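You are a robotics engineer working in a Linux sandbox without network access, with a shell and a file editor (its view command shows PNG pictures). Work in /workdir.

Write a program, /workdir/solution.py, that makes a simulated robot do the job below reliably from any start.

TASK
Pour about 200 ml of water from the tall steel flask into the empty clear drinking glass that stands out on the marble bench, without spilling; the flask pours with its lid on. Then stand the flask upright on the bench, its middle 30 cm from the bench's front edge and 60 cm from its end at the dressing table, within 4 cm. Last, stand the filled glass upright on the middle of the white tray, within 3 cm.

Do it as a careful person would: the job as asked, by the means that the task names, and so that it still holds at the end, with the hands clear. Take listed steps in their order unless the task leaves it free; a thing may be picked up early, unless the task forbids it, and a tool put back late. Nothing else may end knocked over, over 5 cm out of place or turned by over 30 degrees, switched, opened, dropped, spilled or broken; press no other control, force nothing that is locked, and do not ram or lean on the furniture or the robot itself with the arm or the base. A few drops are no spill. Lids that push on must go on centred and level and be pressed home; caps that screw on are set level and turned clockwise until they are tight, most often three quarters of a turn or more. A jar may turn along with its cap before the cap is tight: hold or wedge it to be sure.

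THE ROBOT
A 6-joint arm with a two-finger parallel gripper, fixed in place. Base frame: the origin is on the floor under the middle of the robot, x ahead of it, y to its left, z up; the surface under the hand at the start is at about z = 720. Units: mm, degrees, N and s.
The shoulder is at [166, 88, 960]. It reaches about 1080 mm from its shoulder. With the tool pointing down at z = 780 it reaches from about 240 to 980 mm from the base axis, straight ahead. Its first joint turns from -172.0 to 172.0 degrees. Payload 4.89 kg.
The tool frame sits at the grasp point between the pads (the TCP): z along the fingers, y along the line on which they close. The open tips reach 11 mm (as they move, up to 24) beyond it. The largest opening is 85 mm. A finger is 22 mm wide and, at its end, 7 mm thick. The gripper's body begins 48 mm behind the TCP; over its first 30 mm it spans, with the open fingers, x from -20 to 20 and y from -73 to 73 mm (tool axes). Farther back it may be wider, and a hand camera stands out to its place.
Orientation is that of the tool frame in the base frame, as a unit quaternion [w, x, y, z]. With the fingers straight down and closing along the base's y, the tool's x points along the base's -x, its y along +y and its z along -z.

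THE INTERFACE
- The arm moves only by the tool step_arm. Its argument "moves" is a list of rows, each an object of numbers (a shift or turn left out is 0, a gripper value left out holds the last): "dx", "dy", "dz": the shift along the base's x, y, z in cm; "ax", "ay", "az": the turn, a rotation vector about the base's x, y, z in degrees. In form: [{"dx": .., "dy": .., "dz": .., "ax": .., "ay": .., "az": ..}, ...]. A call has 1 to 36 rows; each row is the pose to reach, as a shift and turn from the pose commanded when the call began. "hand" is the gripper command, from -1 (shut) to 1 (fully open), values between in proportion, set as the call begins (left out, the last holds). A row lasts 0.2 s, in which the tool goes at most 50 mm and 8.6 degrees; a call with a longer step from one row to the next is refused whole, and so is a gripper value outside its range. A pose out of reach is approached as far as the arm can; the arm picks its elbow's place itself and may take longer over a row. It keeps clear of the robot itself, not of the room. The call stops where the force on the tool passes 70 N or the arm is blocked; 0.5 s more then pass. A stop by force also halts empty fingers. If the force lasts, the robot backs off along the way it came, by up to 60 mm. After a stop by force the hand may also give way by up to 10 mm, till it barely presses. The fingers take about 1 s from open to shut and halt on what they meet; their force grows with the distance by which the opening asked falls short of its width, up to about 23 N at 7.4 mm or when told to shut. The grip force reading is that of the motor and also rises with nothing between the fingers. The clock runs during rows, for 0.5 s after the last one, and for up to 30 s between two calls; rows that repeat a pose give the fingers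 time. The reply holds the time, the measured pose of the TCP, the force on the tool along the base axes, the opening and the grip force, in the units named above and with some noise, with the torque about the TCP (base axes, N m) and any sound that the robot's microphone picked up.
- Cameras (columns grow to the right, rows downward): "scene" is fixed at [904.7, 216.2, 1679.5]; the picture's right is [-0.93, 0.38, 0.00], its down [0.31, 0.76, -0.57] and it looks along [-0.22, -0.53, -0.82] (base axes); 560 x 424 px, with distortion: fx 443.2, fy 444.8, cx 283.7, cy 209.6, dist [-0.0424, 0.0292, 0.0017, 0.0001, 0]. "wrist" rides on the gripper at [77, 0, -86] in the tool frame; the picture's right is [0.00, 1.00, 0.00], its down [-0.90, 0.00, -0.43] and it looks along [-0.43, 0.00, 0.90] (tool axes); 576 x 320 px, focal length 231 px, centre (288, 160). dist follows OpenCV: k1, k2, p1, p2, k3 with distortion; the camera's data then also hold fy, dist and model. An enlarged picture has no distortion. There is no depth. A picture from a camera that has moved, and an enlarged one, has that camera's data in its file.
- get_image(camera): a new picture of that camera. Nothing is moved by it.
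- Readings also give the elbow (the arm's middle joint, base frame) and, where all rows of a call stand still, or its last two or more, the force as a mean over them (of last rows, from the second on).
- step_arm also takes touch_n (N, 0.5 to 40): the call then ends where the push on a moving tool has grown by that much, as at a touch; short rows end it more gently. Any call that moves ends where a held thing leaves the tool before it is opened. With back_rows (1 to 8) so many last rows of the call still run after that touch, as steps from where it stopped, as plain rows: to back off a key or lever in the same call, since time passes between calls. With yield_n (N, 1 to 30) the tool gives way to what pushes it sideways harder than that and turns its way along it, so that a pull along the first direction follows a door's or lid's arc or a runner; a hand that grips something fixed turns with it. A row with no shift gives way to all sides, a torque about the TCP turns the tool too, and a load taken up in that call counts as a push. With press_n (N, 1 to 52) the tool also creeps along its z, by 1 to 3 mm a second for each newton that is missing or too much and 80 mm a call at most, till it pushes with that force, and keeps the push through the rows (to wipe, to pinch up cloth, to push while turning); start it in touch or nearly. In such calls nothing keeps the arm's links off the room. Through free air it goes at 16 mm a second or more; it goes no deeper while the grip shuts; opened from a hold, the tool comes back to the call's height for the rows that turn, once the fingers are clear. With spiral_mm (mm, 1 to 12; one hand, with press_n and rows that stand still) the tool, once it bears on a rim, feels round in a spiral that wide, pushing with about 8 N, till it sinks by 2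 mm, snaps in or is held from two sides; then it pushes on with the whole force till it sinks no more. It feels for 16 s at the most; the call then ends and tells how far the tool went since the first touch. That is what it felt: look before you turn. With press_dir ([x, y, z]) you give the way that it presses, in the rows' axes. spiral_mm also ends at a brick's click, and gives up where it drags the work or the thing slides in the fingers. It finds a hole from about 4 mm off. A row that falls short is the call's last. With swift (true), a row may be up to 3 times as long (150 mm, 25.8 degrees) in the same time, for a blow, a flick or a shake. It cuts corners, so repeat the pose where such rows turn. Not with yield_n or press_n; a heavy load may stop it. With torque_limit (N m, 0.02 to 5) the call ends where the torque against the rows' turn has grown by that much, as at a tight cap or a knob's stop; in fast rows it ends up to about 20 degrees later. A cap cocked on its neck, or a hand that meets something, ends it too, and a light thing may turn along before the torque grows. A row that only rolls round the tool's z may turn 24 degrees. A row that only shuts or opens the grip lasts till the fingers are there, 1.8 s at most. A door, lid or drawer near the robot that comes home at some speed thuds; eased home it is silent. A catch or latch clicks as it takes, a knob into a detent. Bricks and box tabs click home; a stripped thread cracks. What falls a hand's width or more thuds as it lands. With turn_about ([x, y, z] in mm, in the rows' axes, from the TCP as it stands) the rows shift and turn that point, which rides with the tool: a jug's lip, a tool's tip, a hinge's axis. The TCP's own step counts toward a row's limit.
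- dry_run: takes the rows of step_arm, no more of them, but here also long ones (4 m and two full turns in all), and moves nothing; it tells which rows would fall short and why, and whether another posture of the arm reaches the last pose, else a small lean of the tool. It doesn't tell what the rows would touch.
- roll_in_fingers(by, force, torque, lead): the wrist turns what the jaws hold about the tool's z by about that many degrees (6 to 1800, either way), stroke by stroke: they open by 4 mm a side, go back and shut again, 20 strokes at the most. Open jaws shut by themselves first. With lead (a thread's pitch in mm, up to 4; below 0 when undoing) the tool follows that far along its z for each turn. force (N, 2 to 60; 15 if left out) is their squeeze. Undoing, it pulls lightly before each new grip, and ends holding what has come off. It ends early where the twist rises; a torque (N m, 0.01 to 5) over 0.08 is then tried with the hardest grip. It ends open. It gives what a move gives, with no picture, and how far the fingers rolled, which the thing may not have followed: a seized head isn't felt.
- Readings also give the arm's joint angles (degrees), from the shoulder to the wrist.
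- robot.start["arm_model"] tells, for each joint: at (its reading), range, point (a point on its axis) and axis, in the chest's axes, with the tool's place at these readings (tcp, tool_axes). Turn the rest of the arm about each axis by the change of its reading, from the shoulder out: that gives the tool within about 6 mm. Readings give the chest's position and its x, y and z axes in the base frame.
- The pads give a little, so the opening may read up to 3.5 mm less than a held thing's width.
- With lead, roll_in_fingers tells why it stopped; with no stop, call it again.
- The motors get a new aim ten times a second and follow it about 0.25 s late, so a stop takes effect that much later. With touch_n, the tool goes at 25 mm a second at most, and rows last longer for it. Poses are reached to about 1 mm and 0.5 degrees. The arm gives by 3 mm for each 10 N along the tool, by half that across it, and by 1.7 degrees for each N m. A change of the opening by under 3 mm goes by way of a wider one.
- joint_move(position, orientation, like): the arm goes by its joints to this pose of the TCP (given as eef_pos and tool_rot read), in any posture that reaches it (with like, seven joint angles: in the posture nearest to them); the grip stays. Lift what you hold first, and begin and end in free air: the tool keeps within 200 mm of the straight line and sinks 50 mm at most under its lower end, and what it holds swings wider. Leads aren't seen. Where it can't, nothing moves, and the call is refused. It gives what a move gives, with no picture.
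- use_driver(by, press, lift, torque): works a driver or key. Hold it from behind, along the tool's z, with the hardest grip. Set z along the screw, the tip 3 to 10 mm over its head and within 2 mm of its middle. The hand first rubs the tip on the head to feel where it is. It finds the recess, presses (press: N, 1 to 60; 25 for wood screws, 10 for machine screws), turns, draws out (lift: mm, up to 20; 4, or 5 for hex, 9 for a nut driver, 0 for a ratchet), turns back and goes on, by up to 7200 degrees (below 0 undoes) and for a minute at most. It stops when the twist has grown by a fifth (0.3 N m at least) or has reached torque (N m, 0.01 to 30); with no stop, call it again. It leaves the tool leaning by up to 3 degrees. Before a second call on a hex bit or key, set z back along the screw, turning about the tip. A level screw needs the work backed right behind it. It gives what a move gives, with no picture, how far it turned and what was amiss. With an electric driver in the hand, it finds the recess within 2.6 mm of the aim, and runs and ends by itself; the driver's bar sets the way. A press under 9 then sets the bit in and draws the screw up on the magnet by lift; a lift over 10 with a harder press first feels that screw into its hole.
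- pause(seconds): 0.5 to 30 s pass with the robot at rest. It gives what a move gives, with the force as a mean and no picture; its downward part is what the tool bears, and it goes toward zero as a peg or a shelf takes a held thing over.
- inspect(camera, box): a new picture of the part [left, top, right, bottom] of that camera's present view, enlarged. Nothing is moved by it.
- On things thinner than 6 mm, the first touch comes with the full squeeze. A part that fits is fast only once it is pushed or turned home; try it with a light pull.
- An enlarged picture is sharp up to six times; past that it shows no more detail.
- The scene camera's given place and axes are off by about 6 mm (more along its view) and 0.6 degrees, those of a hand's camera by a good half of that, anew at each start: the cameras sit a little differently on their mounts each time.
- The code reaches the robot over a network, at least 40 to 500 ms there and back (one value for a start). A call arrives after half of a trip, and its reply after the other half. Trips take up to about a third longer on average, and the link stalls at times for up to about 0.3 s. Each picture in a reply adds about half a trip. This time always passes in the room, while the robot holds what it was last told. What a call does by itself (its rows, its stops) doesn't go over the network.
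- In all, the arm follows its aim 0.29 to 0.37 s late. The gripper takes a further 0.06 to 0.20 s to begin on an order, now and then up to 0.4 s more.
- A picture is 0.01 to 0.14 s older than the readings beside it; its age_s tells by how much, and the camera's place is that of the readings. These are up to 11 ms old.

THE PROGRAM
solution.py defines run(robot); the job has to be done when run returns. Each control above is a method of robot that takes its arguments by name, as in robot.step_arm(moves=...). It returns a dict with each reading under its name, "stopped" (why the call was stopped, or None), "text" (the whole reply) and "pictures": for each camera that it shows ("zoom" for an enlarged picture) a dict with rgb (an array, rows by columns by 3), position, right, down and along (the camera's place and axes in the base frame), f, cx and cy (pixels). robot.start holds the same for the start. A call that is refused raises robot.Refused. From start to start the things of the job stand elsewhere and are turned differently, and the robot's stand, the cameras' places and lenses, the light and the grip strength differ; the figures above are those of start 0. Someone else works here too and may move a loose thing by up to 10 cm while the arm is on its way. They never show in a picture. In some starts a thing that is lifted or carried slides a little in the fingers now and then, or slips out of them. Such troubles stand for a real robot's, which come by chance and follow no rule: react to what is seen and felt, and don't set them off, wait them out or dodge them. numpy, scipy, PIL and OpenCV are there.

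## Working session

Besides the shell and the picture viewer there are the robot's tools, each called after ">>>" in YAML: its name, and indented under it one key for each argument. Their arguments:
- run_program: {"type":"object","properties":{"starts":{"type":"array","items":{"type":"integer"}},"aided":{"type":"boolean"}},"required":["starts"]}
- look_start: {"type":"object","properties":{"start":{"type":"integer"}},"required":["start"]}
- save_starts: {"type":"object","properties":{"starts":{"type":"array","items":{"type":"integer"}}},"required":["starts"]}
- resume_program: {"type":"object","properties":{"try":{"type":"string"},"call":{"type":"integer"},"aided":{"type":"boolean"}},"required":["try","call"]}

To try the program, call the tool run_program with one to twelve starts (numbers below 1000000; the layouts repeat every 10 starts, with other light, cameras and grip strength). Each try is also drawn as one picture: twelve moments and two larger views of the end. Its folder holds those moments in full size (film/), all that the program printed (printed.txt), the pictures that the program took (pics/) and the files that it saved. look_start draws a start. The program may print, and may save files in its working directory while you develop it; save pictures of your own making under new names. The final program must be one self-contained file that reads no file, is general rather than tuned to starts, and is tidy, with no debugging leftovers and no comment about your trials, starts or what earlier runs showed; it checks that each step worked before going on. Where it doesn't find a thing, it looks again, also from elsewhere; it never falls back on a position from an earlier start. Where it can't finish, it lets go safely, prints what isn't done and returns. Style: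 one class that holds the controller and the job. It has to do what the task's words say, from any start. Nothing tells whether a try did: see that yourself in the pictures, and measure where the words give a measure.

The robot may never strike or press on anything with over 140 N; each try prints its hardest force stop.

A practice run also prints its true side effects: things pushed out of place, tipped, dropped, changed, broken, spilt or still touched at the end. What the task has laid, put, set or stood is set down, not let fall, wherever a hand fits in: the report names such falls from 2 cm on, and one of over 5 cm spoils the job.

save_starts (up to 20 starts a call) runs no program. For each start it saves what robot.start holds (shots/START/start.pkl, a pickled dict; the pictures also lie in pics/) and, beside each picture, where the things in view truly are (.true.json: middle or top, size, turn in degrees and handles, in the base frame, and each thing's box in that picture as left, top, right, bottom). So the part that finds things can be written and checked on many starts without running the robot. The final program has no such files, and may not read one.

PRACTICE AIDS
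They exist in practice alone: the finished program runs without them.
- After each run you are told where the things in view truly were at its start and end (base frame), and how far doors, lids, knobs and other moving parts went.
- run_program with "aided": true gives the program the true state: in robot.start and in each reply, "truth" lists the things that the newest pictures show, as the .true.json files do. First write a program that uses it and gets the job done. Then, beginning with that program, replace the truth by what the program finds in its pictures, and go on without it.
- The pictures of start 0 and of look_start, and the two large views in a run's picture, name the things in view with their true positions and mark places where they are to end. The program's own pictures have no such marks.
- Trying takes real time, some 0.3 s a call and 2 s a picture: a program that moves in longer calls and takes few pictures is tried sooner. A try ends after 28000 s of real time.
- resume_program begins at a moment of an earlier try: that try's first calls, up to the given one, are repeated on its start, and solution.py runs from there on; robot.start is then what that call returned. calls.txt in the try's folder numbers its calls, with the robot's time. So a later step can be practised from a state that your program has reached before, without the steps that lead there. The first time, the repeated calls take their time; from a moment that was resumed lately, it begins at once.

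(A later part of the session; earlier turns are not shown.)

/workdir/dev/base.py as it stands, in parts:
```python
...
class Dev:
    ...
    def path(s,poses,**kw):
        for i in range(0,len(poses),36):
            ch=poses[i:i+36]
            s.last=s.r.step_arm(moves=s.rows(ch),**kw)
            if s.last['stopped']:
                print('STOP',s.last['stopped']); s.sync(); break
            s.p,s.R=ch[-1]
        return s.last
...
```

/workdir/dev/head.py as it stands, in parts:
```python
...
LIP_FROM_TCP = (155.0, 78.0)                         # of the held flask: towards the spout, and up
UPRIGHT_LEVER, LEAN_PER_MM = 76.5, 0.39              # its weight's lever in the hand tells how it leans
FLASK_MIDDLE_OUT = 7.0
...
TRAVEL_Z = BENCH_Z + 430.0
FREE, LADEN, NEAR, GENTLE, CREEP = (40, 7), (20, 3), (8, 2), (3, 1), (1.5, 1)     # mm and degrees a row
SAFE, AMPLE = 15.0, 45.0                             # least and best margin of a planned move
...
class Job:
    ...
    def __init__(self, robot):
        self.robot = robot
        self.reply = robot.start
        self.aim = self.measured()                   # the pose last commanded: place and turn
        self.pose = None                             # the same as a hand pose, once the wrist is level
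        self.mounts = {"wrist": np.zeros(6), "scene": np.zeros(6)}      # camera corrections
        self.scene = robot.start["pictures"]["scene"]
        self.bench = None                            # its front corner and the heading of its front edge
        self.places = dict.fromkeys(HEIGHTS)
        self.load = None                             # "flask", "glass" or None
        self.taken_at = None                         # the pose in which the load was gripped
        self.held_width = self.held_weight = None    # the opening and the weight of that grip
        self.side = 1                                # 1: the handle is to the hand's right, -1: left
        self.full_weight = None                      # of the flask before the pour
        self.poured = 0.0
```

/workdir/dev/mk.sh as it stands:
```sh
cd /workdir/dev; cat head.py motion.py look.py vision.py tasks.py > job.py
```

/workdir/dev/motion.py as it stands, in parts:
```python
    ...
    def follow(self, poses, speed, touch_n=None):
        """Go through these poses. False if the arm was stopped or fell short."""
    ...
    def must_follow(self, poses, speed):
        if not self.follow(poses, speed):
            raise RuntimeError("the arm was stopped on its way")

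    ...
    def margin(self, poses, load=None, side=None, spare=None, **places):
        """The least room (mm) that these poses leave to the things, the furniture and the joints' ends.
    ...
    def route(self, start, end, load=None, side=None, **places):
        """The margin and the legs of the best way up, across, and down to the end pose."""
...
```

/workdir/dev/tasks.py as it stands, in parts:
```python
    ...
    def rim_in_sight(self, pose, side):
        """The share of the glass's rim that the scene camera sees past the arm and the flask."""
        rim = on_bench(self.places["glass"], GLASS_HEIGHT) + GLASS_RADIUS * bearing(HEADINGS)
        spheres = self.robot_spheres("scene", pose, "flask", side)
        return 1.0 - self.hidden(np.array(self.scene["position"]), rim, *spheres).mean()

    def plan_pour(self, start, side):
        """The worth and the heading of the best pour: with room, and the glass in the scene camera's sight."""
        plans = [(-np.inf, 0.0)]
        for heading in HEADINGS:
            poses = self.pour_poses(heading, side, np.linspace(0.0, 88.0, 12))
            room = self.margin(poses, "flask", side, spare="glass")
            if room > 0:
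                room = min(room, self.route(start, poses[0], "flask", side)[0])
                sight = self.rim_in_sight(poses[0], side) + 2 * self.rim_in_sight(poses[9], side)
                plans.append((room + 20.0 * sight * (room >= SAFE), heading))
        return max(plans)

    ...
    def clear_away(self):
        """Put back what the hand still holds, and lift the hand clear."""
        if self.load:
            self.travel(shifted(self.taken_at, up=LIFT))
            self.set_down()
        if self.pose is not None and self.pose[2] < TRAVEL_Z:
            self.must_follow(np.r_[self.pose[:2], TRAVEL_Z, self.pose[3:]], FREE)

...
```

```bash
cd /workdir/runs; for s in 33; do echo == $s; grep  -A75 '<< plan_stand' 019_start$s/printed.txt | cut -c1-150 | awk '/still_there/{print; exit} {print}' ; done; for s in 30 31 32 34 35 36 37 38 39; do echo == $s; grep  -A75 '<< plan_stand' 019_start$s/printed.txt | cut -c1-130 | awk '/<< set_down/{exit} />> set_down/{f=1} f{print}' | awk 'NR<=7{print} END{print NR}' ; done
```

```text
== 33
<< plan_stand (np.float64(16.9617654905054), array([ 548.4, -453.8,  240. ]))
#103 t350 step_arm 3  p [755.2, -427.2, 1146.3] F [0.5, -0.6, -15.1] M [-0.78, -0.56, 0.05] w 76.1 q5 -1 q6 88  
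#104 t355 step_arm 21  p [515.8, -525.7, 1146.0] F [-0.2, 0.1, -15.4] M [-0.88, 0.38, 0.0] w 76.1 q5 -45 q6 88  
#105 t358 step_arm 10  p [516.2, -525.5, 960.4] F [0.3, -0.2, -15.8] M [-0.87, 0.42, 0.01] w 76.1 q5 -45 q6 88  
>> set_down ()
#106 t359 pause  {'seconds': 1.0} p [516.5, -525.6, 960.9] F [-0.07, -0.07, -15.78] M [-0.83, 0.43, -0.01] w 76.1 q5 -45 q6 88  
#107 t362 step_arm 7  p [516.6, -525.3, 960.7] F [-0.4, 0.0, -15.6] M [-1.02, 0.45, 0.0] w 76.1 q5 -45 q6 95  
#108 t367 step_arm 27 {'touch_n': np.float64(9.468)} p [516.8, -527.8, 932.6] F [0.2, -3.0, -2.9] M [-0.33, 0.43, -0.03] w 76.1 q5 -45 q6 94 STOP stop
#109 t369 pause  {'seconds': 1.0} p [516.3, -527.0, 932.9] F [-0.25, -3.4, -2.12] M [-0.55, 0.61, 0.06] w 76.1 q5 -45 q6 95  
#110 t372 step_arm 7 {'hand': 0.2941176470588236} p [516.0, -525.4, 932.6] F [-1.51, -2.18, -0.8] M [-0.11, 0.08, 0.0] w 55.5 q5 -45 q6 96  
#111 t373 pause  {'seconds': 1.0} p [516.0, -525.4, 932.6] F [-1.57, -2.02, -0.78] M [-0.08, 0.01, 0.05] w 55.5 q5 -45 q6 96  
#112 t374 step_arm 1  p [515.3, -526.7, 932.7] F [-0.2, 0.2, -0.6] M [0.01, 0.07, 0.0] w 55.5 q5 -45 q6 97  
#113 t376 pause  {'seconds': 1.0} p [515.3, -526.9, 932.8] F [0.07, -0.36, 0.08] M [0.03, -0.02, -0.01] w 55.5 q5 -45 q6 97  
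#114 t377 step_arm 1  p [514.7, -527.2, 932.8] F [2.0, 1.4, 0.9] M [-0.05, 0.1, 0.06] w 55.2 q5 -45 q6 96  
#115 t378 pause  {'seconds': 1.0} p [514.6, -527.3, 932.8] F [2.11, 1.71, 0.31] M [-0.05, 0.05, 0.03] w 55.2 q5 -45 q6 96  
#116 t379 step_arm 1  p [515.2, -526.8, 932.7] F [-0.4, 0.1, -0.7] M [-0.05, -0.01, -0.02] w 55.3 q5 -45 q6 97  
#117 t381 pause  {'seconds': 1.0} p [515.4, -526.7, 932.9] F [-0.08, -0.07, 0.04] M [0.0, -0.02, 0.01] w 55.3 q5 -45 q6 97  
#118 t382 step_arm 1  p [516.0, -525.6, 933.8] F [-0.6, -2.7, -0.9] M [-0.1, 0.05, 0.05] w 55.3 q5 -45 q6 96  
#119 t383 pause  {'seconds': 1.0} p [516.0, -525.6, 933.8] F [-1.02, -2.35, -0.4] M [-0.08, 0.04, 0.03] w 55.3 q5 -45 q6 96  
#120 t384 step_arm 1  p [515.3, -526.0, 933.6] F [-0.8, 0.2, 0.4] M [-0.01, -0.01, -0.01] w 55.3 q5 -45 q6 97  
#121 t386 pause  {'seconds': 1.0} p [515.2, -526.2, 933.7] F [-0.02, 0.45, -0.05] M [-0.01, -0.01, -0.01] w 55.3 q5 -45 q6 97  
#122 t387 step_arm 1  p [514.6, -527.3, 933.8] F [0.8, 3.4, 0.0] M [-0.08, 0.05, 0.01] w 55.3 q5 -45 q6 96  
#123 t388 pause  {'seconds': 1.0} p [514.6, -527.3, 933.8] F [0.79, 2.65, 0.13] M [-0.12, 0.05, 0.02] w 55.3 q5 -45 q6 96  
#124 t390 step_arm 1  p [513.9, -526.5, 934.0] F [-0.4, 0.5, 0.0] M [0.01, 0.02, 0.0] w 55.3 q5 -45 q6 97  
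#125 t391 pause  {'seconds': 1.0} p [513.9, -526.3, 933.9] F [-0.09, -0.2, -0.03] M [0.0, 0.0, 0.01] w 55.3 q5 -45 q6 97  
#126 t392 step_arm 1  p [515.5, -525.3, 933.9] F [0.1, -0.1, -0.3] M [0.01, 0.02, 0.0] w 55.3 q5 -45 q6 97  
#127 t394 pause  {'seconds': 1.0} p [515.5, -525.2, 933.9] F [-0.54, -1.06, -0.05] M [-0.06, 0.01, 0.01] w 55.3 q5 -45 q6 96  
#128 t395 step_arm 1  p [514.8, -525.9, 933.0] F [0.4, -0.3, -0.5] M [0.0, 0.0, 0.0] w 55.3 q5 -45 q6 97  
#129 t396 pause  {'seconds': 1.0} p [514.7, -526.0, 933.1] F [-0.13, -0.04, -0.26] M [-0.03, 0.02, 0.01] w 55.3 q5 -45 q6 97  
#130 t397 step_arm 1  p [514.5, -527.4, 932.8] F [2.2, 2.3, -0.4] M [-0.09, -0.02, 0.04] w 55.3 q5 -44 q6 96  
#131 t399 pause  {'seconds': 1.0} p [514.4, -527.4, 932.8] F [1.67, 1.96, 0.35] M [-0.07, 0.05, 0.03] w 55.3 q5 -44 q6 96  
#132 t400 step_arm 1  p [515.0, -526.9, 933.9] F [0.1, -0.2, 0.0] M [0.01, 0.0, -0.01] w 55.3 q5 -45 q6 97  
#133 t401 pause  {'seconds': 1.0} p [515.1, -526.8, 933.9] F [-0.08, -0.1, -0.2] M [0.01, 0.0, -0.01] w 55.3 q5 -45 q6 97  
#134 t402 step_arm 1  p [516.3, -525.9, 933.7] F [-1.2, -0.7, 0.0] M [-0.06, 0.03, 0.04] w 55.3 q5 -45 q6 96  
#135 t404 pause  {'seconds': 1.0} p [516.3, -525.8, 933.7] F [-1.75, -1.78, -0.16] M [-0.07, 0.05, 0.05] w 55.3 q5 -45 q6 96  
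#136 t405 step_arm 1  p [515.7, -526.1, 932.8] F [0.1, 0.0, 0.2] M [-0.02, 0.01, -0.05] w 55.3 q5 -45 q6 97  
#137 t406 pause  {'seconds': 1.0} p [515.6, -526.2, 932.9] F [0.04, -0.07, 0.03] M [0.0, 0.0, 0.02] w 55.3 q5 -45 q6 97  
#138 t407 step_arm 1  p [514.7, -527.1, 932.7] F [1.6, 2.0, -0.1] M [-0.05, 0.02, 0.04] w 55.3 q5 -45 q6 96  
#139 t409 pause  {'seconds': 1.0} p [514.6, -527.2, 932.7] F [1.39, 1.67, 0.42] M [-0.05, 0.07, 0.01] w 55.3 q5 -45 q6 96  
#140 t410 step_arm 1  p [515.1, -526.7, 932.7] F [0.1, 0.5, -0.4] M [0.0, -0.02, 0.03] w 55.3 q5 -45 q6 97  
#141 t412 pause  {'seconds': 1.0} p [515.2, -526.6, 932.7] F [-0.03, 0.02, -0.05] M [-0.02, -0.02, -0.03] w 55.3 q5 -45 q6 97  
#142 t412 step_arm 1  p [515.4, -525.2, 933.2] F [-1.9, -2.1, -0.1] M [-0.1, 0.04, 0.08] w 55.3 q5 -45 q6 96  
#143 t414 pause  {'seconds': 1.0} p [515.4, -525.2, 933.2] F [-2.28, -1.97, -0.8] M [-0.08, 0.1, 0.08] w 55.3 q5 -45 q6 96  
#144 t415 step_arm 1  p [515.5, -526.4, 933.0] F [-0.7, -0.2, 0.3] M [0.03, -0.02, -0.01] w 55.3 q5 -45 q6 97  
#145 t417 pause  {'seconds': 1.0} p [515.6, -526.3, 933.0] F [-0.05, 0.23, 0.17] M [0.0, 0.01, -0.03] w 55.3 q5 -45 q6 97  
#146 t418 step_arm 1  p [514.8, -527.4, 932.8] F [0.4, 2.4, -0.5] M [-0.1, 0.06, 0.04] w 55.3 q5 -45 q6 96  
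#147 t419 pause  {'seconds': 1.0} p [514.8, -527.4, 932.8] F [0.45, 2.72, 0.4] M [-0.11, 0.02, 0.01] w 55.3 q5 -45 q6 96  
#148 t420 step_arm 1  p [516.0, -526.7, 933.1] F [0.1, -0.3, -0.6] M [-0.01, -0.05, 0.0] w 55.3 q5 -45 q6 97  
#149 t422 pause  {'seconds': 1.0} p [516.0, -526.5, 933.1] F [-0.12, 0.02, -0.02] M [-0.04, 0.02, 0.01] w 55.3 q5 -45 q6 97  
#150 t423 step_arm 1  p [516.0, -525.5, 933.1] F [-2.4, -2.7, -0.1] M [-0.12, 0.06, 0.09] w 55.3 q5 -45 q6 96  
#151 t424 pause  {'seconds': 1.0} p [516.1, -525.5, 933.1] F [-2.06, -2.53, -0.55] M [-0.1, 0.06, 0.07] w 55.3 q5 -45 q6 96  
#152 t425 step_arm 1  p [515.4, -526.1, 932.9] F [-0.2, -0.1, 0.8] M [0.0, -0.01, 0.03] w 55.3 q5 -45 q6 97  
#153 t427 pause  {'seconds': 1.0} p [515.4, -526.2, 932.9] F [0.08, -0.01, -0.33] M [-0.01, -0.01, 0.02] w 55.3 q5 -45 q6 97  
#154 t428 step_arm 1  p [514.0, -526.8, 932.9] F [2.1, 0.8, 0.7] M [-0.06, 0.06, 0.04] w 55.3 q5 -44 q6 96  
#155 t429 pause  {'seconds': 1.0} p [513.8, -526.9, 932.9] F [1.77, 1.88, 0.18] M [-0.08, 0.07, 0.04] w 55.3 q5 -44 q6 96  
#156 t430 step_arm 1  p [514.5, -526.4, 932.9] F [0.1, 0.2, -0.9] M [-0.03, 0.0, 0.03] w 55.3 q5 -45 q6 97  
#157 t432 pause  {'seconds': 1.0} p [514.6, -526.6, 933.1] F [-0.04, -0.1, -0.24] M [0.04, 0.03, -0.01] w 55.3 q5 -45 q6 97  
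#158 t433 step_arm 1  p [515.4, -525.4, 933.3] F [-1.0, -3.4, -0.7] M [-0.11, 0.0, 0.02] w 55.3 q5 -45 q6 96  
#159 t434 pause  {'seconds': 1.0} p [515.4, -525.3, 933.3] F [-0.83, -2.49, -0.42] M [-0.12, 0.02, -0.01] w 55.3 q5 -45 q6 96  
#160 t436 step_arm 1  p [515.1, -525.6, 932.9] F [-0.4, 0.3, 0.1] M [-0.03, -0.01, -0.02] w 55.3 q5 -45 q6 97  
#161 t437 pause  {'seconds': 1.0} p [515.0, -525.7, 932.9] F [0.04, 0.03, 0.07] M [0.0, 0.01, 0.01] w 55.3 q5 -45 q6 97  
#162 t438 step_arm 1  p [514.7, -527.5, 932.8] F [1.1, 2.1, -0.1] M [-0.09, 0.01, 0.02] w 55.3 q5 -45 q6 96  
#163 t440 pause  {'seconds': 1.0} p [514.7, -527.6, 932.7] F [0.74, 2.66, 0.23] M [-0.14, 0.03, 0.0] w 55.3 q5 -45 q6 96  
#164 t441 step_arm 1  p [515.2, -527.2, 932.9] F [-0.2, 0.5, 0.6] M [0.0, -0.01, -0.01] w 55.3 q5 -45 q6 97  
#165 t442 pause  {'seconds': 1.0} p [515.2, -527.1, 932.9] F [0.0, -0.11, -0.09] M [-0.03, 0.0, -0.01] w 55.3 q5 -45 q6 97  
#166 t443 step_arm 1  p [515.7, -525.4, 932.9] F [0.1, 0.5, 0.4] M [-0.02, -0.01, -0.01] w 55.3 q5 -45 q6 97  
#167 t445 pause  {'seconds': 1.0} p [515.7, -525.4, 932.8] F [-0.12, -0.16, 0.18] M [-0.01, 0.01, 0.0] w 55.3 q5 -45 q6 97  
#168 t446 step_arm 34 {'touch_n': 1.5} p [512.9, -524.0, 934.0] F [0.1, 0.3, 0.4] M [-0.02, 0.02, -0.03] w 55.3 q5 -45 q6 97 STOP stopped in row 3: th
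#169 t448 pause  {'seconds': 1.0} p [513.1, -524.4, 932.8] F [0.04, -0.05, -0.03] M [-0.02, -0.04, 0.02] w 55.3 q5 -45 q6 97  
#170 t449 step_arm 33 {'touch_n': 1.5} p [505.5, -519.6, 933.6] F [-1.0, -2.8, 0.4] M [-0.08, 0.03, -0.01] w 55.3 q5 -44 q6 96 STOP stopped in row 5: 
Stopped, because the fingers do not come free. Not done: standing the flask at its place, standing the glass on the tray, checking the flask's place.
#171 t451 step_arm 6  p [505.0, -518.3, 1146.7] F [0.1, -0.2, -15.8] M [-0.83, 0.61, 0.01] w 53.7 q5 -44 q6 95  
== 30
>> set_down ()
#118 t350 pause  {'seconds': 1.0} p [517.3, -456.9, 962.6] F [0.03, 0.07, -15.6] M [-1.09, 0.36, 0.0] w 74.9 q5 -47 q6 88  
#119 t351 step_arm 2  p [516.5, -456.0, 962.0] F [-0.3, 0.2, -16.1] M [-1.09, 0.38, 0.0] w 74.9 q5 -47 q6 89  
#120 t357 step_arm 27 {'touch_n': np.float64(9.36)} p [516.3, -459.6, 932.0] F [-0.1, -1.6, -3.6] M [0.15, -0.02, -0.04] w 74.9 q5
#121 t358 pause  {'seconds': 1.0} p [516.3, -459.6, 932.0] F [0.05, -2.37, -1.99] M [0.05, 0.03, 0.0] w 74.9 q5 -47 q6 90  
#122 t361 step_arm 7 {'hand': 0.2941176470588236} p [516.5, -458.6, 932.0] F [0.07, -0.17, 0.01] M [-0.03, 0.0, -0.01] w 55.7 q5 -
#123 t363 pause  {'seconds': 1.0} p [516.5, -458.6, 932.0] F [0.21, -0.25, -0.16] M [0.0, 0.01, -0.01] w 55.7 q5 -47 q6 90  
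8
== 31
>> set_down ()
#109 t313 pause  {'seconds': 1.0} p [552.2, -553.6, 960.2] F [0.12, -0.11, -15.91] M [-0.89, -0.78, -0.02] w 74.7 q5 18 q6 87  
#110 t314 step_arm 1  p [552.3, -553.8, 960.5] F [-0.9, -1.0, -15.6] M [-0.93, -0.79, 0.03] w 74.7 q5 18 q6 89  
#111 t320 step_arm 27 {'touch_n': np.float64(9.546)} p [553.6, -553.9, 932.0] F [3.1, -0.8, -3.2] M [-0.45, -0.21, -0.02] w 74.7 q
#112 t322 pause  {'seconds': 1.0} p [553.6, -553.9, 932.0] F [2.64, -0.82, -2.9] M [-0.57, -0.14, 0.01] w 74.7 q5 18 q6 90  
#113 t324 step_arm 7 {'hand': 0.2941176470588236} p [552.6, -553.3, 931.9] F [0.25, -0.21, -0.03] M [0.0, -0.03, 0.01] w 55.3 q5 1
#114 t326 pause  {'seconds': 1.0} p [552.6, -553.3, 931.8] F [-0.18, 0.19, 0.07] M [-0.04, -0.01, -0.02] w 55.3 q5 18 q6 90  
8
== 32
>> set_down ()
#108 t296 pause  {'seconds': 1.0} p [403.3, -396.8, 961.6] F [0.12, -0.06, -15.56] M [-0.22, 1.14, -0.01] w 74.6 q5 -135 q6 88  
#109 t297 step_arm 1  p [403.6, -397.0, 961.3] F [0.7, -0.7, -16.4] M [-0.24, 1.23, 0.03] w 74.6 q5 -135 q6 88  
#110 t303 step_arm 27 {'touch_n': np.float64(9.336)} p [401.8, -398.6, 932.0] F [-4.5, -0.5, -5.2] M [0.14, 0.51, 0.08] w 74.6 q5 
#111 t304 pause  {'seconds': 1.0} p [401.8, -398.4, 932.0] F [-3.04, -1.96, -4.56] M [0.0, 0.73, 0.01] w 74.6 q5 -135 q6 90  
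#112 t307 step_arm 7 {'hand': 0.2941176470588236} p [401.8, -397.9, 932.3] F [-0.16, -0.13, -0.1] M [0.01, 0.0, 0.01] w 54.9 q5 -1
#113 t308 pause  {'seconds': 1.0} p [401.8, -397.9, 932.3] F [0.07, -0.09, 0.0] M [0.0, 0.0, 0.01] w 54.9 q5 -135 q6 91  
8
== 34
>> set_down ()
#85 t258 pause  {'seconds': 1.0} p [605.0, -461.4, 960.6] F [0.08, -0.1, -15.9] M [-1.14, -0.05, 0.03] w 75.3 q5 -31 q6 89  
#86 t259 step_arm 2  p [604.2, -462.9, 961.2] F [-1.2, -0.5, -15.2] M [-1.16, -0.04, 0.01] w 75.3 q5 -31 q6 90  
#87 t264 step_arm 27 {'touch_n': np.float64(9.54)} p [605.8, -466.5, 934.4] F [0.8, -1.8, -3.5] M [0.07, 0.04, -0.02] w 75.3 q5 -3
#88 t266 pause  {'seconds': 1.0} p [605.7, -466.7, 934.3] F [0.47, -2.17, -1.83] M [0.04, 0.07, -0.01] w 75.3 q5 -31 q6 91  
#89 t269 step_arm 7 {'hand': 0.2941176470588236} p [604.7, -465.8, 934.3] F [-1.57, -0.76, -0.6] M [-0.01, 0.08, 0.03] w 55.3 q5 -
#90 t270 pause  {'seconds': 1.0} p [604.8, -465.8, 934.3] F [-1.98, -0.5, -0.59] M [-0.04, 0.04, 0.05] w 55.3 q5 -31 q6 90  
12
== 35
>> set_down ()
#111 t308 pause  {'seconds': 1.0} p [569.1, -249.3, 963.6] F [0.18, -0.08, -15.89] M [0.5, -0.85, 0.04] w 75.7 q5 -108 q6 -88  
#112 t310 step_arm 6  p [569.0, -250.1, 962.0] F [-0.1, -0.1, -15.9] M [0.63, -0.99, 0.01] w 75.7 q5 -108 q6 -94  
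#113 t315 step_arm 27 {'touch_n': np.float64(9.534)} p [571.8, -249.8, 933.4] F [-1.1, -1.1, -2.8] M [0.2, 0.12, 0.13] w 75.7 q5 -
#114 t317 pause  {'seconds': 1.0} p [571.9, -249.6, 933.3] F [0.79, -1.82, -1.8] M [0.2, 0.1, 0.16] w 75.7 q5 -108 q6 -94  
#115 t320 step_arm 7 {'hand': 0.2941176470588236} p [571.5, -249.1, 933.3] F [0.15, -0.22, -0.08] M [-0.01, -0.01, 0.02] w 55.3 q5
#116 t321 pause  {'seconds': 1.0} p [571.5, -249.1, 933.3] F [-0.02, -0.11, -0.03] M [0.0, 0.03, 0.02] w 55.3 q5 -108 q6 -94  
16
== 36
>> set_down ()
#120 t321 pause  {'seconds': 1.0} p [514.5, -455.0, 961.5] F [-0.01, -0.04, -15.94] M [-1.04, 0.37, 0.0] w 75.5 q5 -47 q6 88  
#121 t322 step_arm 3  p [515.5, -455.0, 961.2] F [-0.2, 0.6, -16.6] M [-1.08, 0.36, -0.01] w 75.5 q5 -48 q6 91  
#122 t328 step_arm 27 {'touch_n': np.float64(9.564)} p [516.6, -457.4, 932.0] F [1.5, -2.6, -1.5] M [-0.53, 0.4, 0.04] w 75.5 q5 -
#123 t330 pause  {'seconds': 1.0} p [516.4, -457.0, 932.2] F [0.28, -4.76, -1.38] M [-0.65, 0.56, 0.08] w 75.5 q5 -48 q6 91  
#124 t332 step_arm 7 {'hand': 0.2941176470588236} p [515.9, -455.1, 931.8] F [-0.74, -1.56, -0.05] M [-0.03, 0.07, 0.01] w 55.2 q5
#125 t334 pause  {'seconds': 1.0} p [515.9, -455.1, 931.8] F [-0.91, -0.89, 0.18] M [-0.05, 0.06, 0.02] w 55.2 q5 -47 q6 93  
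24
== 37
>> set_down ()
#85 t260 pause  {'seconds': 1.0} p [620.0, -199.9, 960.7] F [-0.05, -0.03, -15.82] M [0.52, -0.97, -0.03] w 75.9 q5 -118 q6 -88  
#86 t261 step_arm 3  p [620.3, -200.1, 961.6] F [-0.5, -0.7, -15.8] M [0.57, -0.98, -0.02] w 75.9 q5 -118 q6 -91  
#87 t267 step_arm 27 {'touch_n': np.float64(9.491999999999999)} p [623.2, -200.0, 934.2] F [1.5, -2.0, -3.6] M [0.08, 0.1, 0.07] w
#88 t268 pause  {'seconds': 1.0} p [623.3, -199.7, 934.1] F [1.64, -0.41, -2.67] M [0.09, 0.13, 0.12] w 75.9 q5 -119 q6 -91  
#89 t271 step_arm 7 {'hand': 0.2941176470588236} p [623.3, -199.7, 934.9] F [0.39, 0.55, -0.06] M [0.03, 0.01, -0.02] w 55.7 q5 -1
#90 t273 pause  {'seconds': 1.0} p [623.3, -199.7, 934.9] F [0.23, 0.8, -0.19] M [0.05, 0.0, -0.01] w 55.7 q5 -119 q6 -91  
8
== 38
>> set_down ()
#89 t260 pause  {'seconds': 1.0} p [459.0, -546.9, 959.4] F [0.09, -0.09, -15.32] M [-0.78, 0.63, -0.01] w 75.4 q5 -66 q6 88  
#90 t262 step_arm 5  p [458.8, -547.1, 960.1] F [-0.1, -0.2, -16.6] M [-0.8, 0.75, -0.01] w 75.4 q5 -66 q6 92  
#91 t268 step_arm 27 {'touch_n': np.float64(9.192)} p [457.1, -551.0, 935.7] F [0.3, -2.2, -4.2] M [0.07, 0.08, -0.09] w 75.4 q5 -
#92 t269 pause  {'seconds': 1.0} p [456.9, -551.0, 935.6] F [-0.19, -1.86, -2.16] M [0.11, 0.06, -0.09] w 75.4 q5 -66 q6 93  
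#93 t272 step_arm 7 {'hand': 0.2941176470588236} p [456.0, -550.4, 936.0] F [-2.72, -1.55, -1.34] M [-0.1, 0.11, 0.1] w 55.8 q5 -6
#94 t274 pause  {'seconds': 1.0} p [456.0, -550.4, 936.0] F [-3.19, -1.65, -1.6] M [-0.09, 0.1, 0.06] w 55.8 q5 -66 q6 93  
14
== 39
>> set_down ()
#97 t277 pause  {'seconds': 1.0} p [750.0, 151.0, 961.7] F [-0.18, -0.14, -15.55] M [0.92, 0.35, 0.02] w 75.5 q5 -48 q6 -88  
#98 t279 step_arm 6  p [750.1, 151.1, 963.1] F [-0.4, 0.2, -16.2] M [1.03, 0.42, 0.0] w 75.5 q5 -48 q6 -93  
#99 t285 step_arm 27 {'touch_n': np.float64(9.33)} p [750.9, 152.8, 933.4] F [-0.5, 2.5, -4.1] M [0.49, 0.48, 0.01] w 75.5 q5 -48 
#100 t287 pause  {'seconds': 1.0} p [750.5, 152.4, 933.6] F [-0.4, 3.55, -3.23] M [0.69, 0.67, -0.05] w 75.5 q5 -48 q6 -94  
#101 t289 step_arm 7 {'hand': 0.2941176470588236} p [749.8, 151.8, 934.2] F [-2.13, 2.97, -1.14] M [0.13, 0.06, -0.08] w 55.7 q5 -
#102 t291 pause  {'seconds': 1.0} p [749.8, 151.8, 934.2] F [-2.67, 3.32, -0.89] M [0.12, 0.07, -0.07] w 55.7 q5 -48 q6 -95  
12
```

```bash
cd /workdir/runs; grep -A75 '<< plan_pour' 019_start33/printed.txt | cut -c1-250 | awk '/plan_stand/{exit} {print}' | head -90
```

```text
<< plan_pour (np.float64(60.85918569590186), np.float64(30.0))
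#35 t67 step_arm 10  p [574.9, -699.6, 1147.2] F [-0.3, -0.4, -17.8] M [-0.33, 1.07, -0.03] w 75.4 q5 -114 q6 88  
#36 t71 step_arm 19  p [666.5, -559.2, 1145.3] F [-0.7, -0.2, -18.4] M [-1.05, 0.26, 0.03] w 75.4 q5 -51 q6 89  
#37 t76 step_arm 18  p [754.5, -423.1, 1145.3] F [-0.2, -0.1, -18.1] M [-0.86, -0.72, -0.02] w 75.4 q5 -1 q6 92  
#38 t77 step_arm 3  p [754.3, -423.9, 1093.8] F [-0.6, -0.8, -17.3] M [-0.87, -0.64, 0.04] w 75.4 q5 -1 q6 84  
      look glass: flask [ 714.4 -368.7  -60. ] tilt 7 real tilt 6.8 cmd 0.0 tip(tool) [-157.2  -65.9   -8.9] tip-rim: along -3.6 side 6.4 up 302.1 poured 0 glass [660.0, -290.0, 786.0] 0
<< glass_stays True
#40 t84 step_arm 31  p [748.4, -415.2, 1010.0] F [-0.4, -0.1, -17.4] M [0.66, 0.22, -0.01] w 74.9 q5 -1 q6 31  
#41 t88 pause  {'seconds': 3.0} p [748.8, -415.5, 1009.6] F [-0.05, -0.02, -17.65] M [0.61, 0.21, -0.03] w 74.9 q5 -1 q6 31  
#42 t108 pause  {'seconds': 20.0} p [748.8, -415.5, 1009.6] F [-0.05, 0.01, -17.79] M [0.68, 0.16, 0.01] w 74.9 q5 -1 q6 31  
<< felt_lip [-156.6  -79.1  -18.3]
<< felt_lip [-156.6  -79.1  -18.3]
      look glass: flask [ 741.6 -424.9  -52. ] tilt 58 real tilt 57.8 cmd 60.0 tip(tool) [-155.5  -82.6  -18.9] tip-rim: along -2.1 side -4.9 up 67.0 poured 0 glass [660.0, -290.0, 786.0] 0
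<< glass_stays True
#44 t114 step_arm 21  p [742.5, -398.1, 990.2] F [-1.1, -0.3, -18.5] M [0.86, 0.29, -0.03] w 74.9 q5 -1 q6 21  
#45 t117 pause  {'seconds': 3.0} p [742.5, -398.0, 990.0] F [0.02, 0.01, -17.8] M [0.85, 0.29, -0.01] w 74.9 q5 -1 q6 21  
#46 t123 pause  {'seconds': 5.0} p [742.5, -398.0, 990.0] F [0.0, 0.0, -17.72] M [0.86, 0.31, 0.01] w 74.9 q5 -1 q6 21  
<< felt_lip [-157.   -81.9  -16.1]
      look glass: flask [ 742.2 -420.3  -50. ] tilt 67 real tilt 67.4 cmd 70.2 tip(tool) [-155.9  -82.7  -18.4] tip-rim: along -0.5 side -0.6 up 23.4 poured 7 glass [660.0, -290.0, 786.0] 0
<< glass_stays True
#48 t124 step_arm 3  p [741.9, -396.1, 992.2] F [-0.8, 0.8, -18.5] M [0.89, 0.33, -0.04] w 74.9 q5 -1 q6 20  
#49 t128 pause  {'seconds': 3.0} p [741.9, -396.1, 992.2] F [-0.1, -0.05, -17.68] M [0.89, 0.36, -0.03] w 74.9 q5 -1 q6 20  
#50 t133 pause  {'seconds': 5.0} p [741.9, -396.1, 992.2] F [0.03, 0.09, -17.73] M [0.88, 0.34, 0.0] w 74.9 q5 -1 q6 20  
<< felt_lip [-157.5  -82.3  -14.3]
      look glass: flask [ 743.  -420.5  -49. ] tilt 69 real tilt 68.8 cmd 71.2 tip(tool) [-155.7  -82.   -18.4] tip-rim: along -1.8 side -0.4 up 22.7 poured 6 glass [660.0, -290.0, 786.0] 0
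<< glass_stays True
#52 t135 step_arm 3  p [740.1, -396.6, 994.3] F [-0.7, -0.6, -17.3] M [0.9, 0.33, 0.05] w 74.9 q5 -1 q6 18  
#53 t138 pause  {'seconds': 3.0} p [740.1, -396.6, 994.3] F [-0.14, -0.04, -17.74] M [0.9, 0.32, -0.01] w 74.9 q5 -1 q6 19  
#54 t144 pause  {'seconds': 5.0} p [740.1, -396.6, 994.2] F [-0.02, -0.21, -17.71] M [0.89, 0.31, -0.01] w 74.9 q5 -1 q6 19  
<< felt_lip [-157.4  -81.6  -16.9]
      look glass: flask [ 742.  -421.5  -49. ] tilt 69 real tilt 69.3 cmd 72.2 tip(tool) [-154.7  -82.9  -18. ] tip-rim: along -2.9 side -1.7 up 23.8 poured 8 glass [660.0, -290.0, 786.0] 0
<< glass_stays True
#56 t146 step_arm 3  p [740.7, -395.2, 996.4] F [0.1, -0.6, -17.1] M [0.9, 0.33, 0.02] w 74.9 q5 -1 q6 19  
#57 t149 pause  {'seconds': 3.0} p [740.7, -395.2, 996.3] F [0.1, -0.01, -17.88] M [0.91, 0.34, -0.05] w 74.9 q5 -1 q6 19  
#58 t155 pause  {'seconds': 5.0} p [740.7, -395.2, 996.4] F [0.09, 0.0, -17.69] M [0.87, 0.38, -0.01] w 74.9 q5 -1 q6 19  
<< felt_lip [-157.1  -80.6  -12.1]
      look glass: flask [ 743.  -421.5  -49. ] tilt 70 real tilt 70.5 cmd 73.2 tip(tool) [-155.2  -82.8  -17.5] tip-rim: along -4.0 side -0.3 up 23.2 poured 10 glass [660.0, -290.0, 786.0] 0
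<< glass_stays True
#60 t156 step_arm 3  p [737.5, -395.0, 998.5] F [1.0, 0.1, -17.9] M [0.96, 0.37, 0.02] w 74.9 q5 -1 q6 15  
#61 t160 pause  {'seconds': 3.0} p [737.5, -394.9, 998.4] F [-0.09, 0.14, -17.83] M [0.95, 0.33, -0.01] w 74.9 q5 -1 q6 15  
#62 t166 pause  {'seconds': 5.0} p [737.5, -394.9, 998.4] F [-0.01, 0.07, -17.78] M [0.9, 0.35, 0.02] w 74.9 q5 -1 q6 15  
<< felt_lip [-156.9  -80.5  -15. ]
      look glass: flask [ 740.  -422.5  -49. ] tilt 71 real tilt 71.2 cmd 74.2 tip(tool) [-155.4  -82.8  -17.9] tip-rim: along -3.8 side -3.0 up 23.2 poured 1 glass [660.0, -290.0, 786.0] 0
<< glass_stays True
#64 t167 step_arm 3  p [735.4, -392.0, 1002.8] F [0.6, -0.3, -18.1] M [0.9, 0.38, 0.0] w 74.9 q5 -1 q6 17  
#65 t171 pause  {'seconds': 3.0} p [735.5, -392.1, 1002.6] F [0.06, 0.01, -17.72] M [0.91, 0.38, 0.02] w 74.9 q5 -1 q6 17  
#66 t176 pause  {'seconds': 5.0} p [735.5, -392.1, 1002.6] F [-0.08, -0.09, -17.73] M [0.92, 0.35, 0.01] w 74.9 q5 -1 q6 17  
<< felt_lip [-154.8  -82.7  -15.9]
      look glass: flask [ 739.  -420.5  -49. ] tilt 72 real tilt 72.0 cmd 75.2 tip(tool) [-155.3  -82.7  -17.2] tip-rim: along -2.2 side -2.6 up 25.7 poured 6 glass [660.0, -290.0, 786.0] 0
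<< glass_stays True
#68 t178 step_arm 3  p [735.2, -390.4, 1003.0] F [-0.7, 0.2, -17.3] M [0.94, 0.37, -0.03] w 74.9 q5 -1 q6 13  
#69 t181 pause  {'seconds': 3.0} p [735.2, -390.4, 1003.1] F [0.03, 0.02, -17.34] M [0.94, 0.36, -0.03] w 74.9 q5 -1 q6 13  
#70 t187 pause  {'seconds': 5.0} p [735.2, -390.4, 1003.1] F [-0.08, -0.03, -17.3] M [0.92, 0.36, -0.04] w 74.9 q5 -1 q6 13  
<< felt_lip [-155.1  -82.6  -16. ]
      look glass: flask [ 739.8 -419.6  -48. ] tilt 73 real tilt 72.9 cmd 76.2 tip(tool) [-155.3  -82.8  -16.3] tip-rim: along -2.5 side -1.4 up 24.3 poured 50 glass [660.0, -290.0, 786.0] 0
<< glass_stays True
#72 t189 step_arm 3  p [734.6, -387.9, 1003.9] F [-0.1, -0.6, -17.0] M [0.9, 0.35, 0.03] w 74.9 q5 -1 q6 13  
#73 t192 pause  {'seconds': 3.0} p [734.7, -388.0, 1004.1] F [0.07, 0.02, -16.86] M [0.92, 0.34, 0.01] w 74.9 q5 -1 q6 13  
#74 t198 pause  {'seconds': 5.0} p [734.7, -388.0, 1004.1] F [0.12, 0.01, -16.68] M [0.89, 0.35, 0.01] w 74.9 q5 -1 q6 13  
<< felt_lip [-156.   -82.4  -15.7]
      look glass: flask [ 739.8 -418.6  -48. ] tilt 74 real tilt 74.1 cmd 77.2 tip(tool) [-155.4  -83.3  -16.1] tip-rim: along -2.4 side -0.4 up 22.8 poured 113 glass [660.0, -290.0, 786.0] 0
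<< glass_stays True
#76 t199 step_arm 2  p [733.6, -386.2, 1005.9] F [-0.3, 0.1, -17.7] M [0.9, 0.39, 0.02] w 74.9 q5 -1 q6 13  
#77 t203 pause  {'seconds': 3.0} p [733.6, -386.2, 1006.0] F [-0.04, -0.01, -16.14] M [0.88, 0.39, 0.03] w 74.9 q5 -1 q6 13  
#78 t208 pause  {'seconds': 5.0} p [733.6, -386.2, 1006.0] F [0.12, -0.11, -15.88] M [0.89, 0.33, -0.04] w 74.9 q5 -1 q6 13  
#79 t213 step_arm 19  p [752.0, -418.0, 1009.0] F [0.4, -0.5, -15.1] M [0.56, 0.14, 0.02] w 74.9 q5 -1 q6 30  
#80 t216 pause  {'seconds': 3.0} p [752.0, -418.0, 1009.2] F [-0.06, 0.14, -16.06] M [0.53, 0.19, 0.03] w 74.9 q5 -1 q6 30  
#81 t237 pause  {'seconds': 20.0} p [752.0, -418.0, 1009.2] F [-0.1, 0.02, -16.08] M [0.56, 0.23, -0.01] w 74.9 q5 -1 q6 30  
<< felt_lip [-156.1  -79.1  -12.7]
      look glass: flask [ 746.  -426.6  -54. ] tilt 58 real tilt 57.6 cmd 60.0 tip(tool) [-154.9  -83.5  -15.4] tip-rim: along -5.8 side -0.2 up 67.0 poured 174 glass [660.0, -290.0, 786.0] 0
<< glass_stays True
#83 t242 step_arm 19  p [741.8, -402.2, 990.6] F [-0.1, 0.2, -15.5] M [0.77, 0.28, 0.01] w 74.9 q5 -1 q6 20  
#84 t246 step_arm 18  p [731.9, -385.0, 1007.5] F [1.1, -0.7, -16.6] M [0.91, 0.34, -0.01] w 74.9 q5 -1 q6 9  
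#85 t250 pause  {'seconds': 3.0} p [732.0, -385.0, 1007.4] F [-0.04, 0.16, -15.97] M [0.84, 0.36, 0.01] w 74.9 q5 -1 q6 9  
#86 t255 pause  {'seconds': 5.0} p [731.9, -385.0, 1007.4] F [0.02, 0.03, -15.92] M [0.88, 0.38, 0.01] w 74.9 q5 -1 q6 9  
#87 t260 step_arm 19  p [750.8, -416.7, 1008.9] F [0.3, 0.1, -16.3] M [0.54, 0.2, 0.03] w 74.9 q5 -1 q6 27  
```

```bash
cd /workdir/dev; python - <<'E'
s=open('tasks.py').read()
s=s.replace('''        self.load = None
        across, ahead''','''        self.load = None
        self.follow(np.r_[self.pose[:5], 90.0 * round(self.pose[5] / 90.0)], GENTLE)
        across, ahead''')
s=s.replace('''            room = self.margin(poses, "flask", side, spare="glass")
            if room > 0:
                room = min(room, self.route(start, poses[0], "flask", side)[0])
                sight = self.rim_in_sight(poses[0], side) + 2 * self.rim_in_sight(poses[9], side)
                plans.append((room + 20.0 * sight * (room >= SAFE), heading))''','''            over = self.margin(poses, "flask", side, spare="glass")
            if over > 0:
                room = min(over, self.route(start, poses[0], "flask", side)[0])
                sight = self.rim_in_sight(poses[0], side) + 2 * self.rim_in_sight(poses[9], side)
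                plans.append((room + sight * min(2.0 * (over - SAFE), 20.0) * (room >= SAFE), heading))''')
s=s.replace('''            self.must_follow(np.r_[self.pose[:2], TRAVEL_Z, self.pose[3:]], FREE)''','''            if not self.follow(np.r_[self.pose[:2], TRAVEL_Z, self.pose[3:]], NEAR, touch_n=4.0):
                raise RuntimeError("it catches on something")''')
open('tasks.py','w').write(s)
s=open('head.py').read()
s=s.replace("76.5, 0.39","76.5, 0.35")
open('head.py','w').write(s)
E
sh mk.sh; python fake.py 0 1 2 3 4 5 6 7 8 9 | grep 'pour '; cat cam.py base.py mont.py; nproc; free -g
```

```text
    plan_pour 0.2s [89.0, 350.0]
    plan_pour 0.2s [89.0, 350.0]
    plan_pour 0.2s [89.0, 310.0]
    plan_pour 0.2s [90.0, 310.0]
    plan_pour 0.4s [75.0, 290.0]
    plan_pour 0.3s [74.0, 330.0]
    plan_pour 0.2s [89.0, 30.0]
    plan_pour 0.7s [78.0, 330.0]
    plan_pour 0.2s [63.0, 30.0]
    plan_pour 0.4s [91.0, 60.0]
import numpy as np, cv2
def proj(pic,P):
    d=np.asarray(P,float)-pic['position']
    z=d@pic['along']; z=np.where(z>1,z,np.nan); x=d@pic['right']/z; y=d@pic['down']/z
    if pic.get('dist') is not None:
        k1,k2,p1,p2,k3=pic['dist']; r2=x*x+y*y; g=1+r2*(k1+r2*(k2+r2*k3))
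        x,y=x*g+2*p1*x*y+p2*(r2+2*x*x),y*g+p1*(r2+2*y*y)+2*p2*x*y
    return np.stack([pic['f']*x+pic['cx'],pic.get('fy',pic['f'])*y+pic['cy']],-1)
def rect(pic,o,u,v,ur,vr,res):
    U,V=np.meshgrid(np.arange(ur[0],ur[1],res),np.arange(vr[1],vr[0],-res))
    uv=np.nan_to_num(proj(pic,np.asarray(o)+U[...,None]*u+V[...,None]*v),nan=-10).astype(np.float32)
    return cv2.remap(pic['rgb'],uv[...,0]-.5,uv[...,1]-.5,cv2.INTER_CUBIC)
def grid(im,ur,vr,res,step=20):
    im=im.copy()
    for u in range(int(np.ceil(ur[0]/step))*step,ur[1],step):
        x=int((u-ur[0])/res); im[::4,x]=(0,255,0); cv2.putText(im,str(u),(x+1,10),0,.33,(255,255,0),1)
    for v in range(int(np.ceil(vr[0]/step))*step,vr[1],step):
        y=int((vr[1]-v)/res)
        if y<len(im): im[y,::4]=(0,255,0); cv2.putText(im,str(v),(0,y-1),0,.33,(255,255,0),1)
    return im
import numpy as np, pickle, cv2
from scipy.spatial.transform import Rotation as Rot
def q2R(q): return Rot.from_quat([q[1],q[2],q[3],q[0]]).as_matrix()
def R2q(R):
    q=Rot.from_matrix(R).as_quat(); return [float(q[3]),float(q[0]),float(q[1]),float(q[2])]
def unit(v): v=np.asarray(v,float); return v/np.linalg.norm(v)
def frame(z,xhint):
    z=unit(z); x=np.asarray(xhint,float); x=unit(x-z*(x@z)); return np.stack([x,np.cross(z,x),z],1)
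def hd(a): a=np.radians(a); return np.array([np.cos(a),np.sin(a),0.])
UP=np.array([0,0,1.])
class Dev:
    def __init__(s,robot):
        s.r=robot; s.last=robot.start; s.sync(); s.n=0; s.log=[]
    def sync(s):
        s.p=np.array(s.last['eef_pos'],float); s.R=q2R(s.last['tool_rot'])
    def truth(s,rep=None):
        t=(rep or s.last).get('truth')
        if isinstance(t,dict): t=t['things']
        return {x['name']:x for x in t}
    def rows(s,poses):
        out=[]
        for p,R in poses:
            d=(p-s.p)/10; a=np.degrees(Rot.from_matrix(R@s.R.T).as_rotvec())
            out.append(dict(dx=d[0],dy=d[1],dz=d[2],ax=a[0],ay=a[1],az=a[2]))
        return [{k:float(v) for k,v in r.items()} for r in out]
    def path(s,poses,**kw):
        for i in range(0,len(poses),36):
            ch=poses[i:i+36]
            s.last=s.r.step_arm(moves=s.rows(ch),**kw)
            if s.last['stopped']:
                print('STOP',s.last['stopped']); s.sync(); break
            s.p,s.R=ch[-1]
        return s.last
    def line(s,p,R=None,v=40,w=7):
        R=s.R if R is None else R; p=np.asarray(p,float)
        rv=Rot.from_matrix(R@s.R.T).as_rotvec()
        n=max(1,int(np.ceil(max(np.linalg.norm(p-s.p)/v,np.degrees(np.linalg.norm(rv))/w))))
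        return [(s.p+(p-s.p)*k/n,Rot.from_rotvec(rv*k/n).as_matrix()@s.R) for k in range(1,n+1)]
    def go(s,p,R=None,v=40,w=7,**kw): return s.path(s.line(p,R,v,w),**kw)
    def hand(s,h,n=5): return s.path([(s.p,s.R)]*n,hand=h)
    def show(s,tag='',rep=None):
        r=rep or s.last
        print(tag,{k:r[k] for k in ('t','eef_pos','contact_force','moment','grip_width','grasp_force','joint angles') if k in r})
    def snap(s,cam,name,box=None):
        r=s.r.inspect(camera=cam,box=box) if box else s.r.get_image(camera=cam)
        pic=r['pictures']['zoom' if box else cam]
        pickle.dump(pic,open(name+'.pkl','wb')); cv2.imwrite(name+'.png',pic['rgb'][...,::-1])
        return r
def next_exp():
    n=int(open('/workdir/dev/n.txt').read()); open('/workdir/dev/n.txt','w').write(str(n+1)); return n
def flask(d,tag=''):
    r=d.r.get_image(camera='scene'); T=d.truth(r); f=T.get('steel flask')
    if f is None: print('   no flask'); return T
    lid=T.get('flask lid',{}).get('centre'); print('   flask',tag,f['centre'],f['yaw'],'tilt',f['tilt'],'handle',f['handles'],'lid',lid); return T
def axis_of(T):
    f=T['steel flask']; u=hd(f['yaw']); c=np.array(f['centre'])-u*15.3; c[2]=720; return c,u
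def brief(tag,r):
    F=r.get('mean force',r['contact_force'])
    print(tag,'p',r['eef_pos'],'F',F,'M',r['moment'],'w',r['grip_width'],'g',r['grasp_force'],r.get('stopped') or '')
from cam import proj
def zoom(d,name,p,half=60):
    c=proj(d.r.start['pictures']['scene'],p); b=[max(0,int(c[0]-half)),max(0,int(c[1]-half*.75)),min(560,int(c[0]+half)),min(424,int(c[1]+half*.75))]
    return d.snap('scene',name,b)
def flask_pose(T):
    f=T['steel flask']; C=np.array(f['centre']); H=np.array(f['handles'][0])
    if 'flask lid' not in T: return None
    L=np.array(T['flask lid']['centre'])
    M=np.array([[15.3,0,146],[99.5,0,213],[0,0,292.]]); W=np.array([C,H,L])
    R=Rot.align_vectors(W-W.mean(0),M-M.mean(0))[0].as_matrix(); return W.mean(0)-R@M.mean(0),R
def inhand(d,tag,rep=None):
    T=d.truth(d.r.get_image(camera='scene')); r=rep or d.last
    try: o,R=flask_pose(T)
    except Exception: print(tag,'no truth'); return
    p=np.array(r['eef_pos']); Rt=q2R(r['tool_rot']); tip=o+R@[-75,0,291]
    print(tag,'tilt %.1f'%np.degrees(np.arccos(R[2,2])),'tip(tool)',Rt.T@(tip-p),'tcp(flask)',R.T@(p-o),'axis(tool)',np.degrees(Rt.T@R[:,2]),'tip',tip)
def rotv(v,deg): return Rot.from_rotvec(unit(v)*np.radians(deg)).as_matrix()
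import json
def load_shot(i):
    s=pickle.load(open(f'/workdir/shots/{i}/start.pkl','rb')); T={}
    for c in ('scene','wrist'):
        for t in json.load(open(f'/workdir/shots/{i}/pics/000_{c}.true.json'))['things']: T[t['name']]=t
    return s,T
def bench_of(T):
    b=T['marble bench']; x=hd(b['yaw']); y=np.cross(UP,x); return np.array(b['top'])-605*x-390*y,x,y
import sys
from PIL import Image
out,n=sys.argv[1],int(sys.argv[2]); fs=sys.argv[3:]
sc=1
if fs[0].startswith('x'): sc=float(fs[0][1:]); fs=fs[1:]
ims=[Image.open(f).convert('RGB') for f in fs]
ims=[i.resize((int(i.width*sc),int(i.height*sc)),Image.LANCZOS) for i in ims]
w=max(i.width for i in ims);h=max(i.height for i in ims)
M=Image.new('RGB',(w*n,h*((len(ims)+n-1)//n)))
for i,im in enumerate(ims): M.paste(im,((i%n)*w,(i//n)*h))
M.save(out)
2
               total        used        free      shared  buff/cache   available
Mem:               3           0           3           0           0           3
Swap:              0           0           0
```

```bash
cd /workdir/dev; cat > /tmp/a.py <<'E'
import pickle,sys; sys.path.insert(0,'/workdir/dev')
from job import *
from PIL import Image
np.set_printoptions(precision=2,suppress=True,linewidth=200)
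s=sys.argv[1]
D=pickle.load(open(f'/workdir/runs/{s}/dump.pkl','rb'))
ims=[]
for L in D['looks']:
    for cam,p in L['pics']:
        print(L['n'],L['name'],L['load'],cam,p['rgb'].shape,{k:(v if np.isscalar(v) else None) for k,v in p.items() if k not in('rgb','position','right','down','along')})
W=[p['rgb'] for L in D['looks'][:6] for c,p in L['pics'] if c=='wrist']
S=[p['rgb'] for L in D['looks'][:6] for c,p in L['pics'] if c=='scene']
Image.fromarray(np.vstack([np.hstack(W[:3]),np.hstack(W[3:6])])).save('/tmp/w.png')
Image.fromarray(np.vstack([np.hstack(S[:2]),np.hstack(S[2:4])])).save('/tmp/s.png')
E
python /tmp/a.py 019_start30 | head -30
```

```text
3 None None wrist (320, 576, 3) {'f': 231.2, 'cx': 288.0, 'cy': 160.0, 'age_s': 0.046}
5 None None wrist (320, 576, 3) {'f': 231.2, 'cx': 288.0, 'cy': 160.0, 'age_s': 0.031}
9 None None wrist (320, 576, 3) {'f': 231.2, 'cx': 288.0, 'cy': 160.0, 'age_s': 0.024}
9 None None scene (424, 560, 3) {'f': 476.0, 'cx': 283.7, 'cy': 209.6, 'fy': 477.7, 'dist': None, 'model': 'radial', 'age_s': 0.036}
12 None None wrist (320, 576, 3) {'f': 231.2, 'cx': 288.0, 'cy': 160.0, 'age_s': 0.017}
12 None None scene (424, 560, 3) {'f': 476.0, 'cx': 283.7, 'cy': 209.6, 'fy': 477.7, 'dist': None, 'model': 'radial', 'age_s': 0.028}
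15 None None wrist (320, 576, 3) {'f': 231.2, 'cx': 288.0, 'cy': 160.0, 'age_s': 0.031}
15 None None scene (424, 560, 3) {'f': 476.0, 'cx': 283.7, 'cy': 209.6, 'fy': 477.7, 'dist': None, 'model': 'radial', 'age_s': 0.033}
18 None None wrist (320, 576, 3) {'f': 231.2, 'cx': 288.0, 'cy': 160.0, 'age_s': 0.025}
18 None None scene (424, 560, 3) {'f': 476.0, 'cx': 283.7, 'cy': 209.6, 'fy': 477.7, 'dist': None, 'model': 'radial', 'age_s': 0.037}
23 flask None wrist (320, 576, 3) {'f': 231.2, 'cx': 288.0, 'cy': 160.0, 'age_s': 0.031}
23 flask None scene (420, 560, 3) {'f': 1234.5, 'cx': 281.8, 'cy': 460.1, 'age_s': 0.032}
26 flask None wrist (320, 576, 3) {'f': 231.2, 'cx': 288.0, 'cy': 160.0, 'age_s': 0.043}
26 flask None scene (420, 560, 3) {'f': 1234.5, 'cx': 281.8, 'cy': 460.1, 'age_s': 0.031}
35 flask None wrist (320, 576, 3) {'f': 231.2, 'cx': 288.0, 'cy': 160.0, 'age_s': 0.024}
35 flask None scene (420, 560, 3) {'f': 1234.5, 'cx': 281.8, 'cy': 460.1, 'age_s': 0.026}
40 flask None wrist (320, 576, 3) {'f': 231.2, 'cx': 288.0, 'cy': 160.0, 'age_s': 0.046}
40 flask None scene (420, 560, 3) {'f': 1234.5, 'cx': 281.8, 'cy': 460.1, 'age_s': 0.034}
45 flask None wrist (320, 576, 3) {'f': 231.2, 'cx': 288.0, 'cy': 160.0, 'age_s': 0.03}
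45 flask None scene (420, 560, 3) {'f': 1242.7, 'cx': 268.5, 'cy': 465.7, 'age_s': 0.031}
48 flask None wrist (320, 576, 3) {'f': 231.2, 'cx': 288.0, 'cy': 160.0, 'age_s': 0.027}
48 flask None scene (420, 560, 3) {'f': 1242.7, 'cx': 268.5, 'cy': 465.7, 'age_s': 0.026}
51 flask None wrist (320, 576, 3) {'f': 231.2, 'cx': 288.0, 'cy': 160.0, 'age_s': 0.039}
51 flask None scene (420, 560, 3) {'f': 1242.7, 'cx': 268.5, 'cy': 465.7, 'age_s': 0.017}
60 glass flask scene (420, 560, 3) {'f': 1151.1, 'cx': 320.6, 'cy': -78.1, 'age_s': 0.02}
64 glass flask scene (420, 560, 3) {'f': 1151.1, 'cx': 320.6, 'cy': -78.1, 'age_s': 0.032}
68 glass flask scene (420, 560, 3) {'f': 1151.1, 'cx': 320.6, 'cy': -78.1, 'age_s': 0.035}
72 glass flask scene (420, 560, 3) {'f': 1151.1, 'cx': 320.6, 'cy': -78.1, 'age_s': 0.033}
76 glass flask scene (420, 560, 3) {'f': 1151.1, 'cx': 320.6, 'cy': -78.1, 'age_s': 0.041}
80 glass flask scene (420, 560, 3) {'f': 1151.1, 'cx': 320.6, 'cy': -78.1, 'age_s': 0.026}
```

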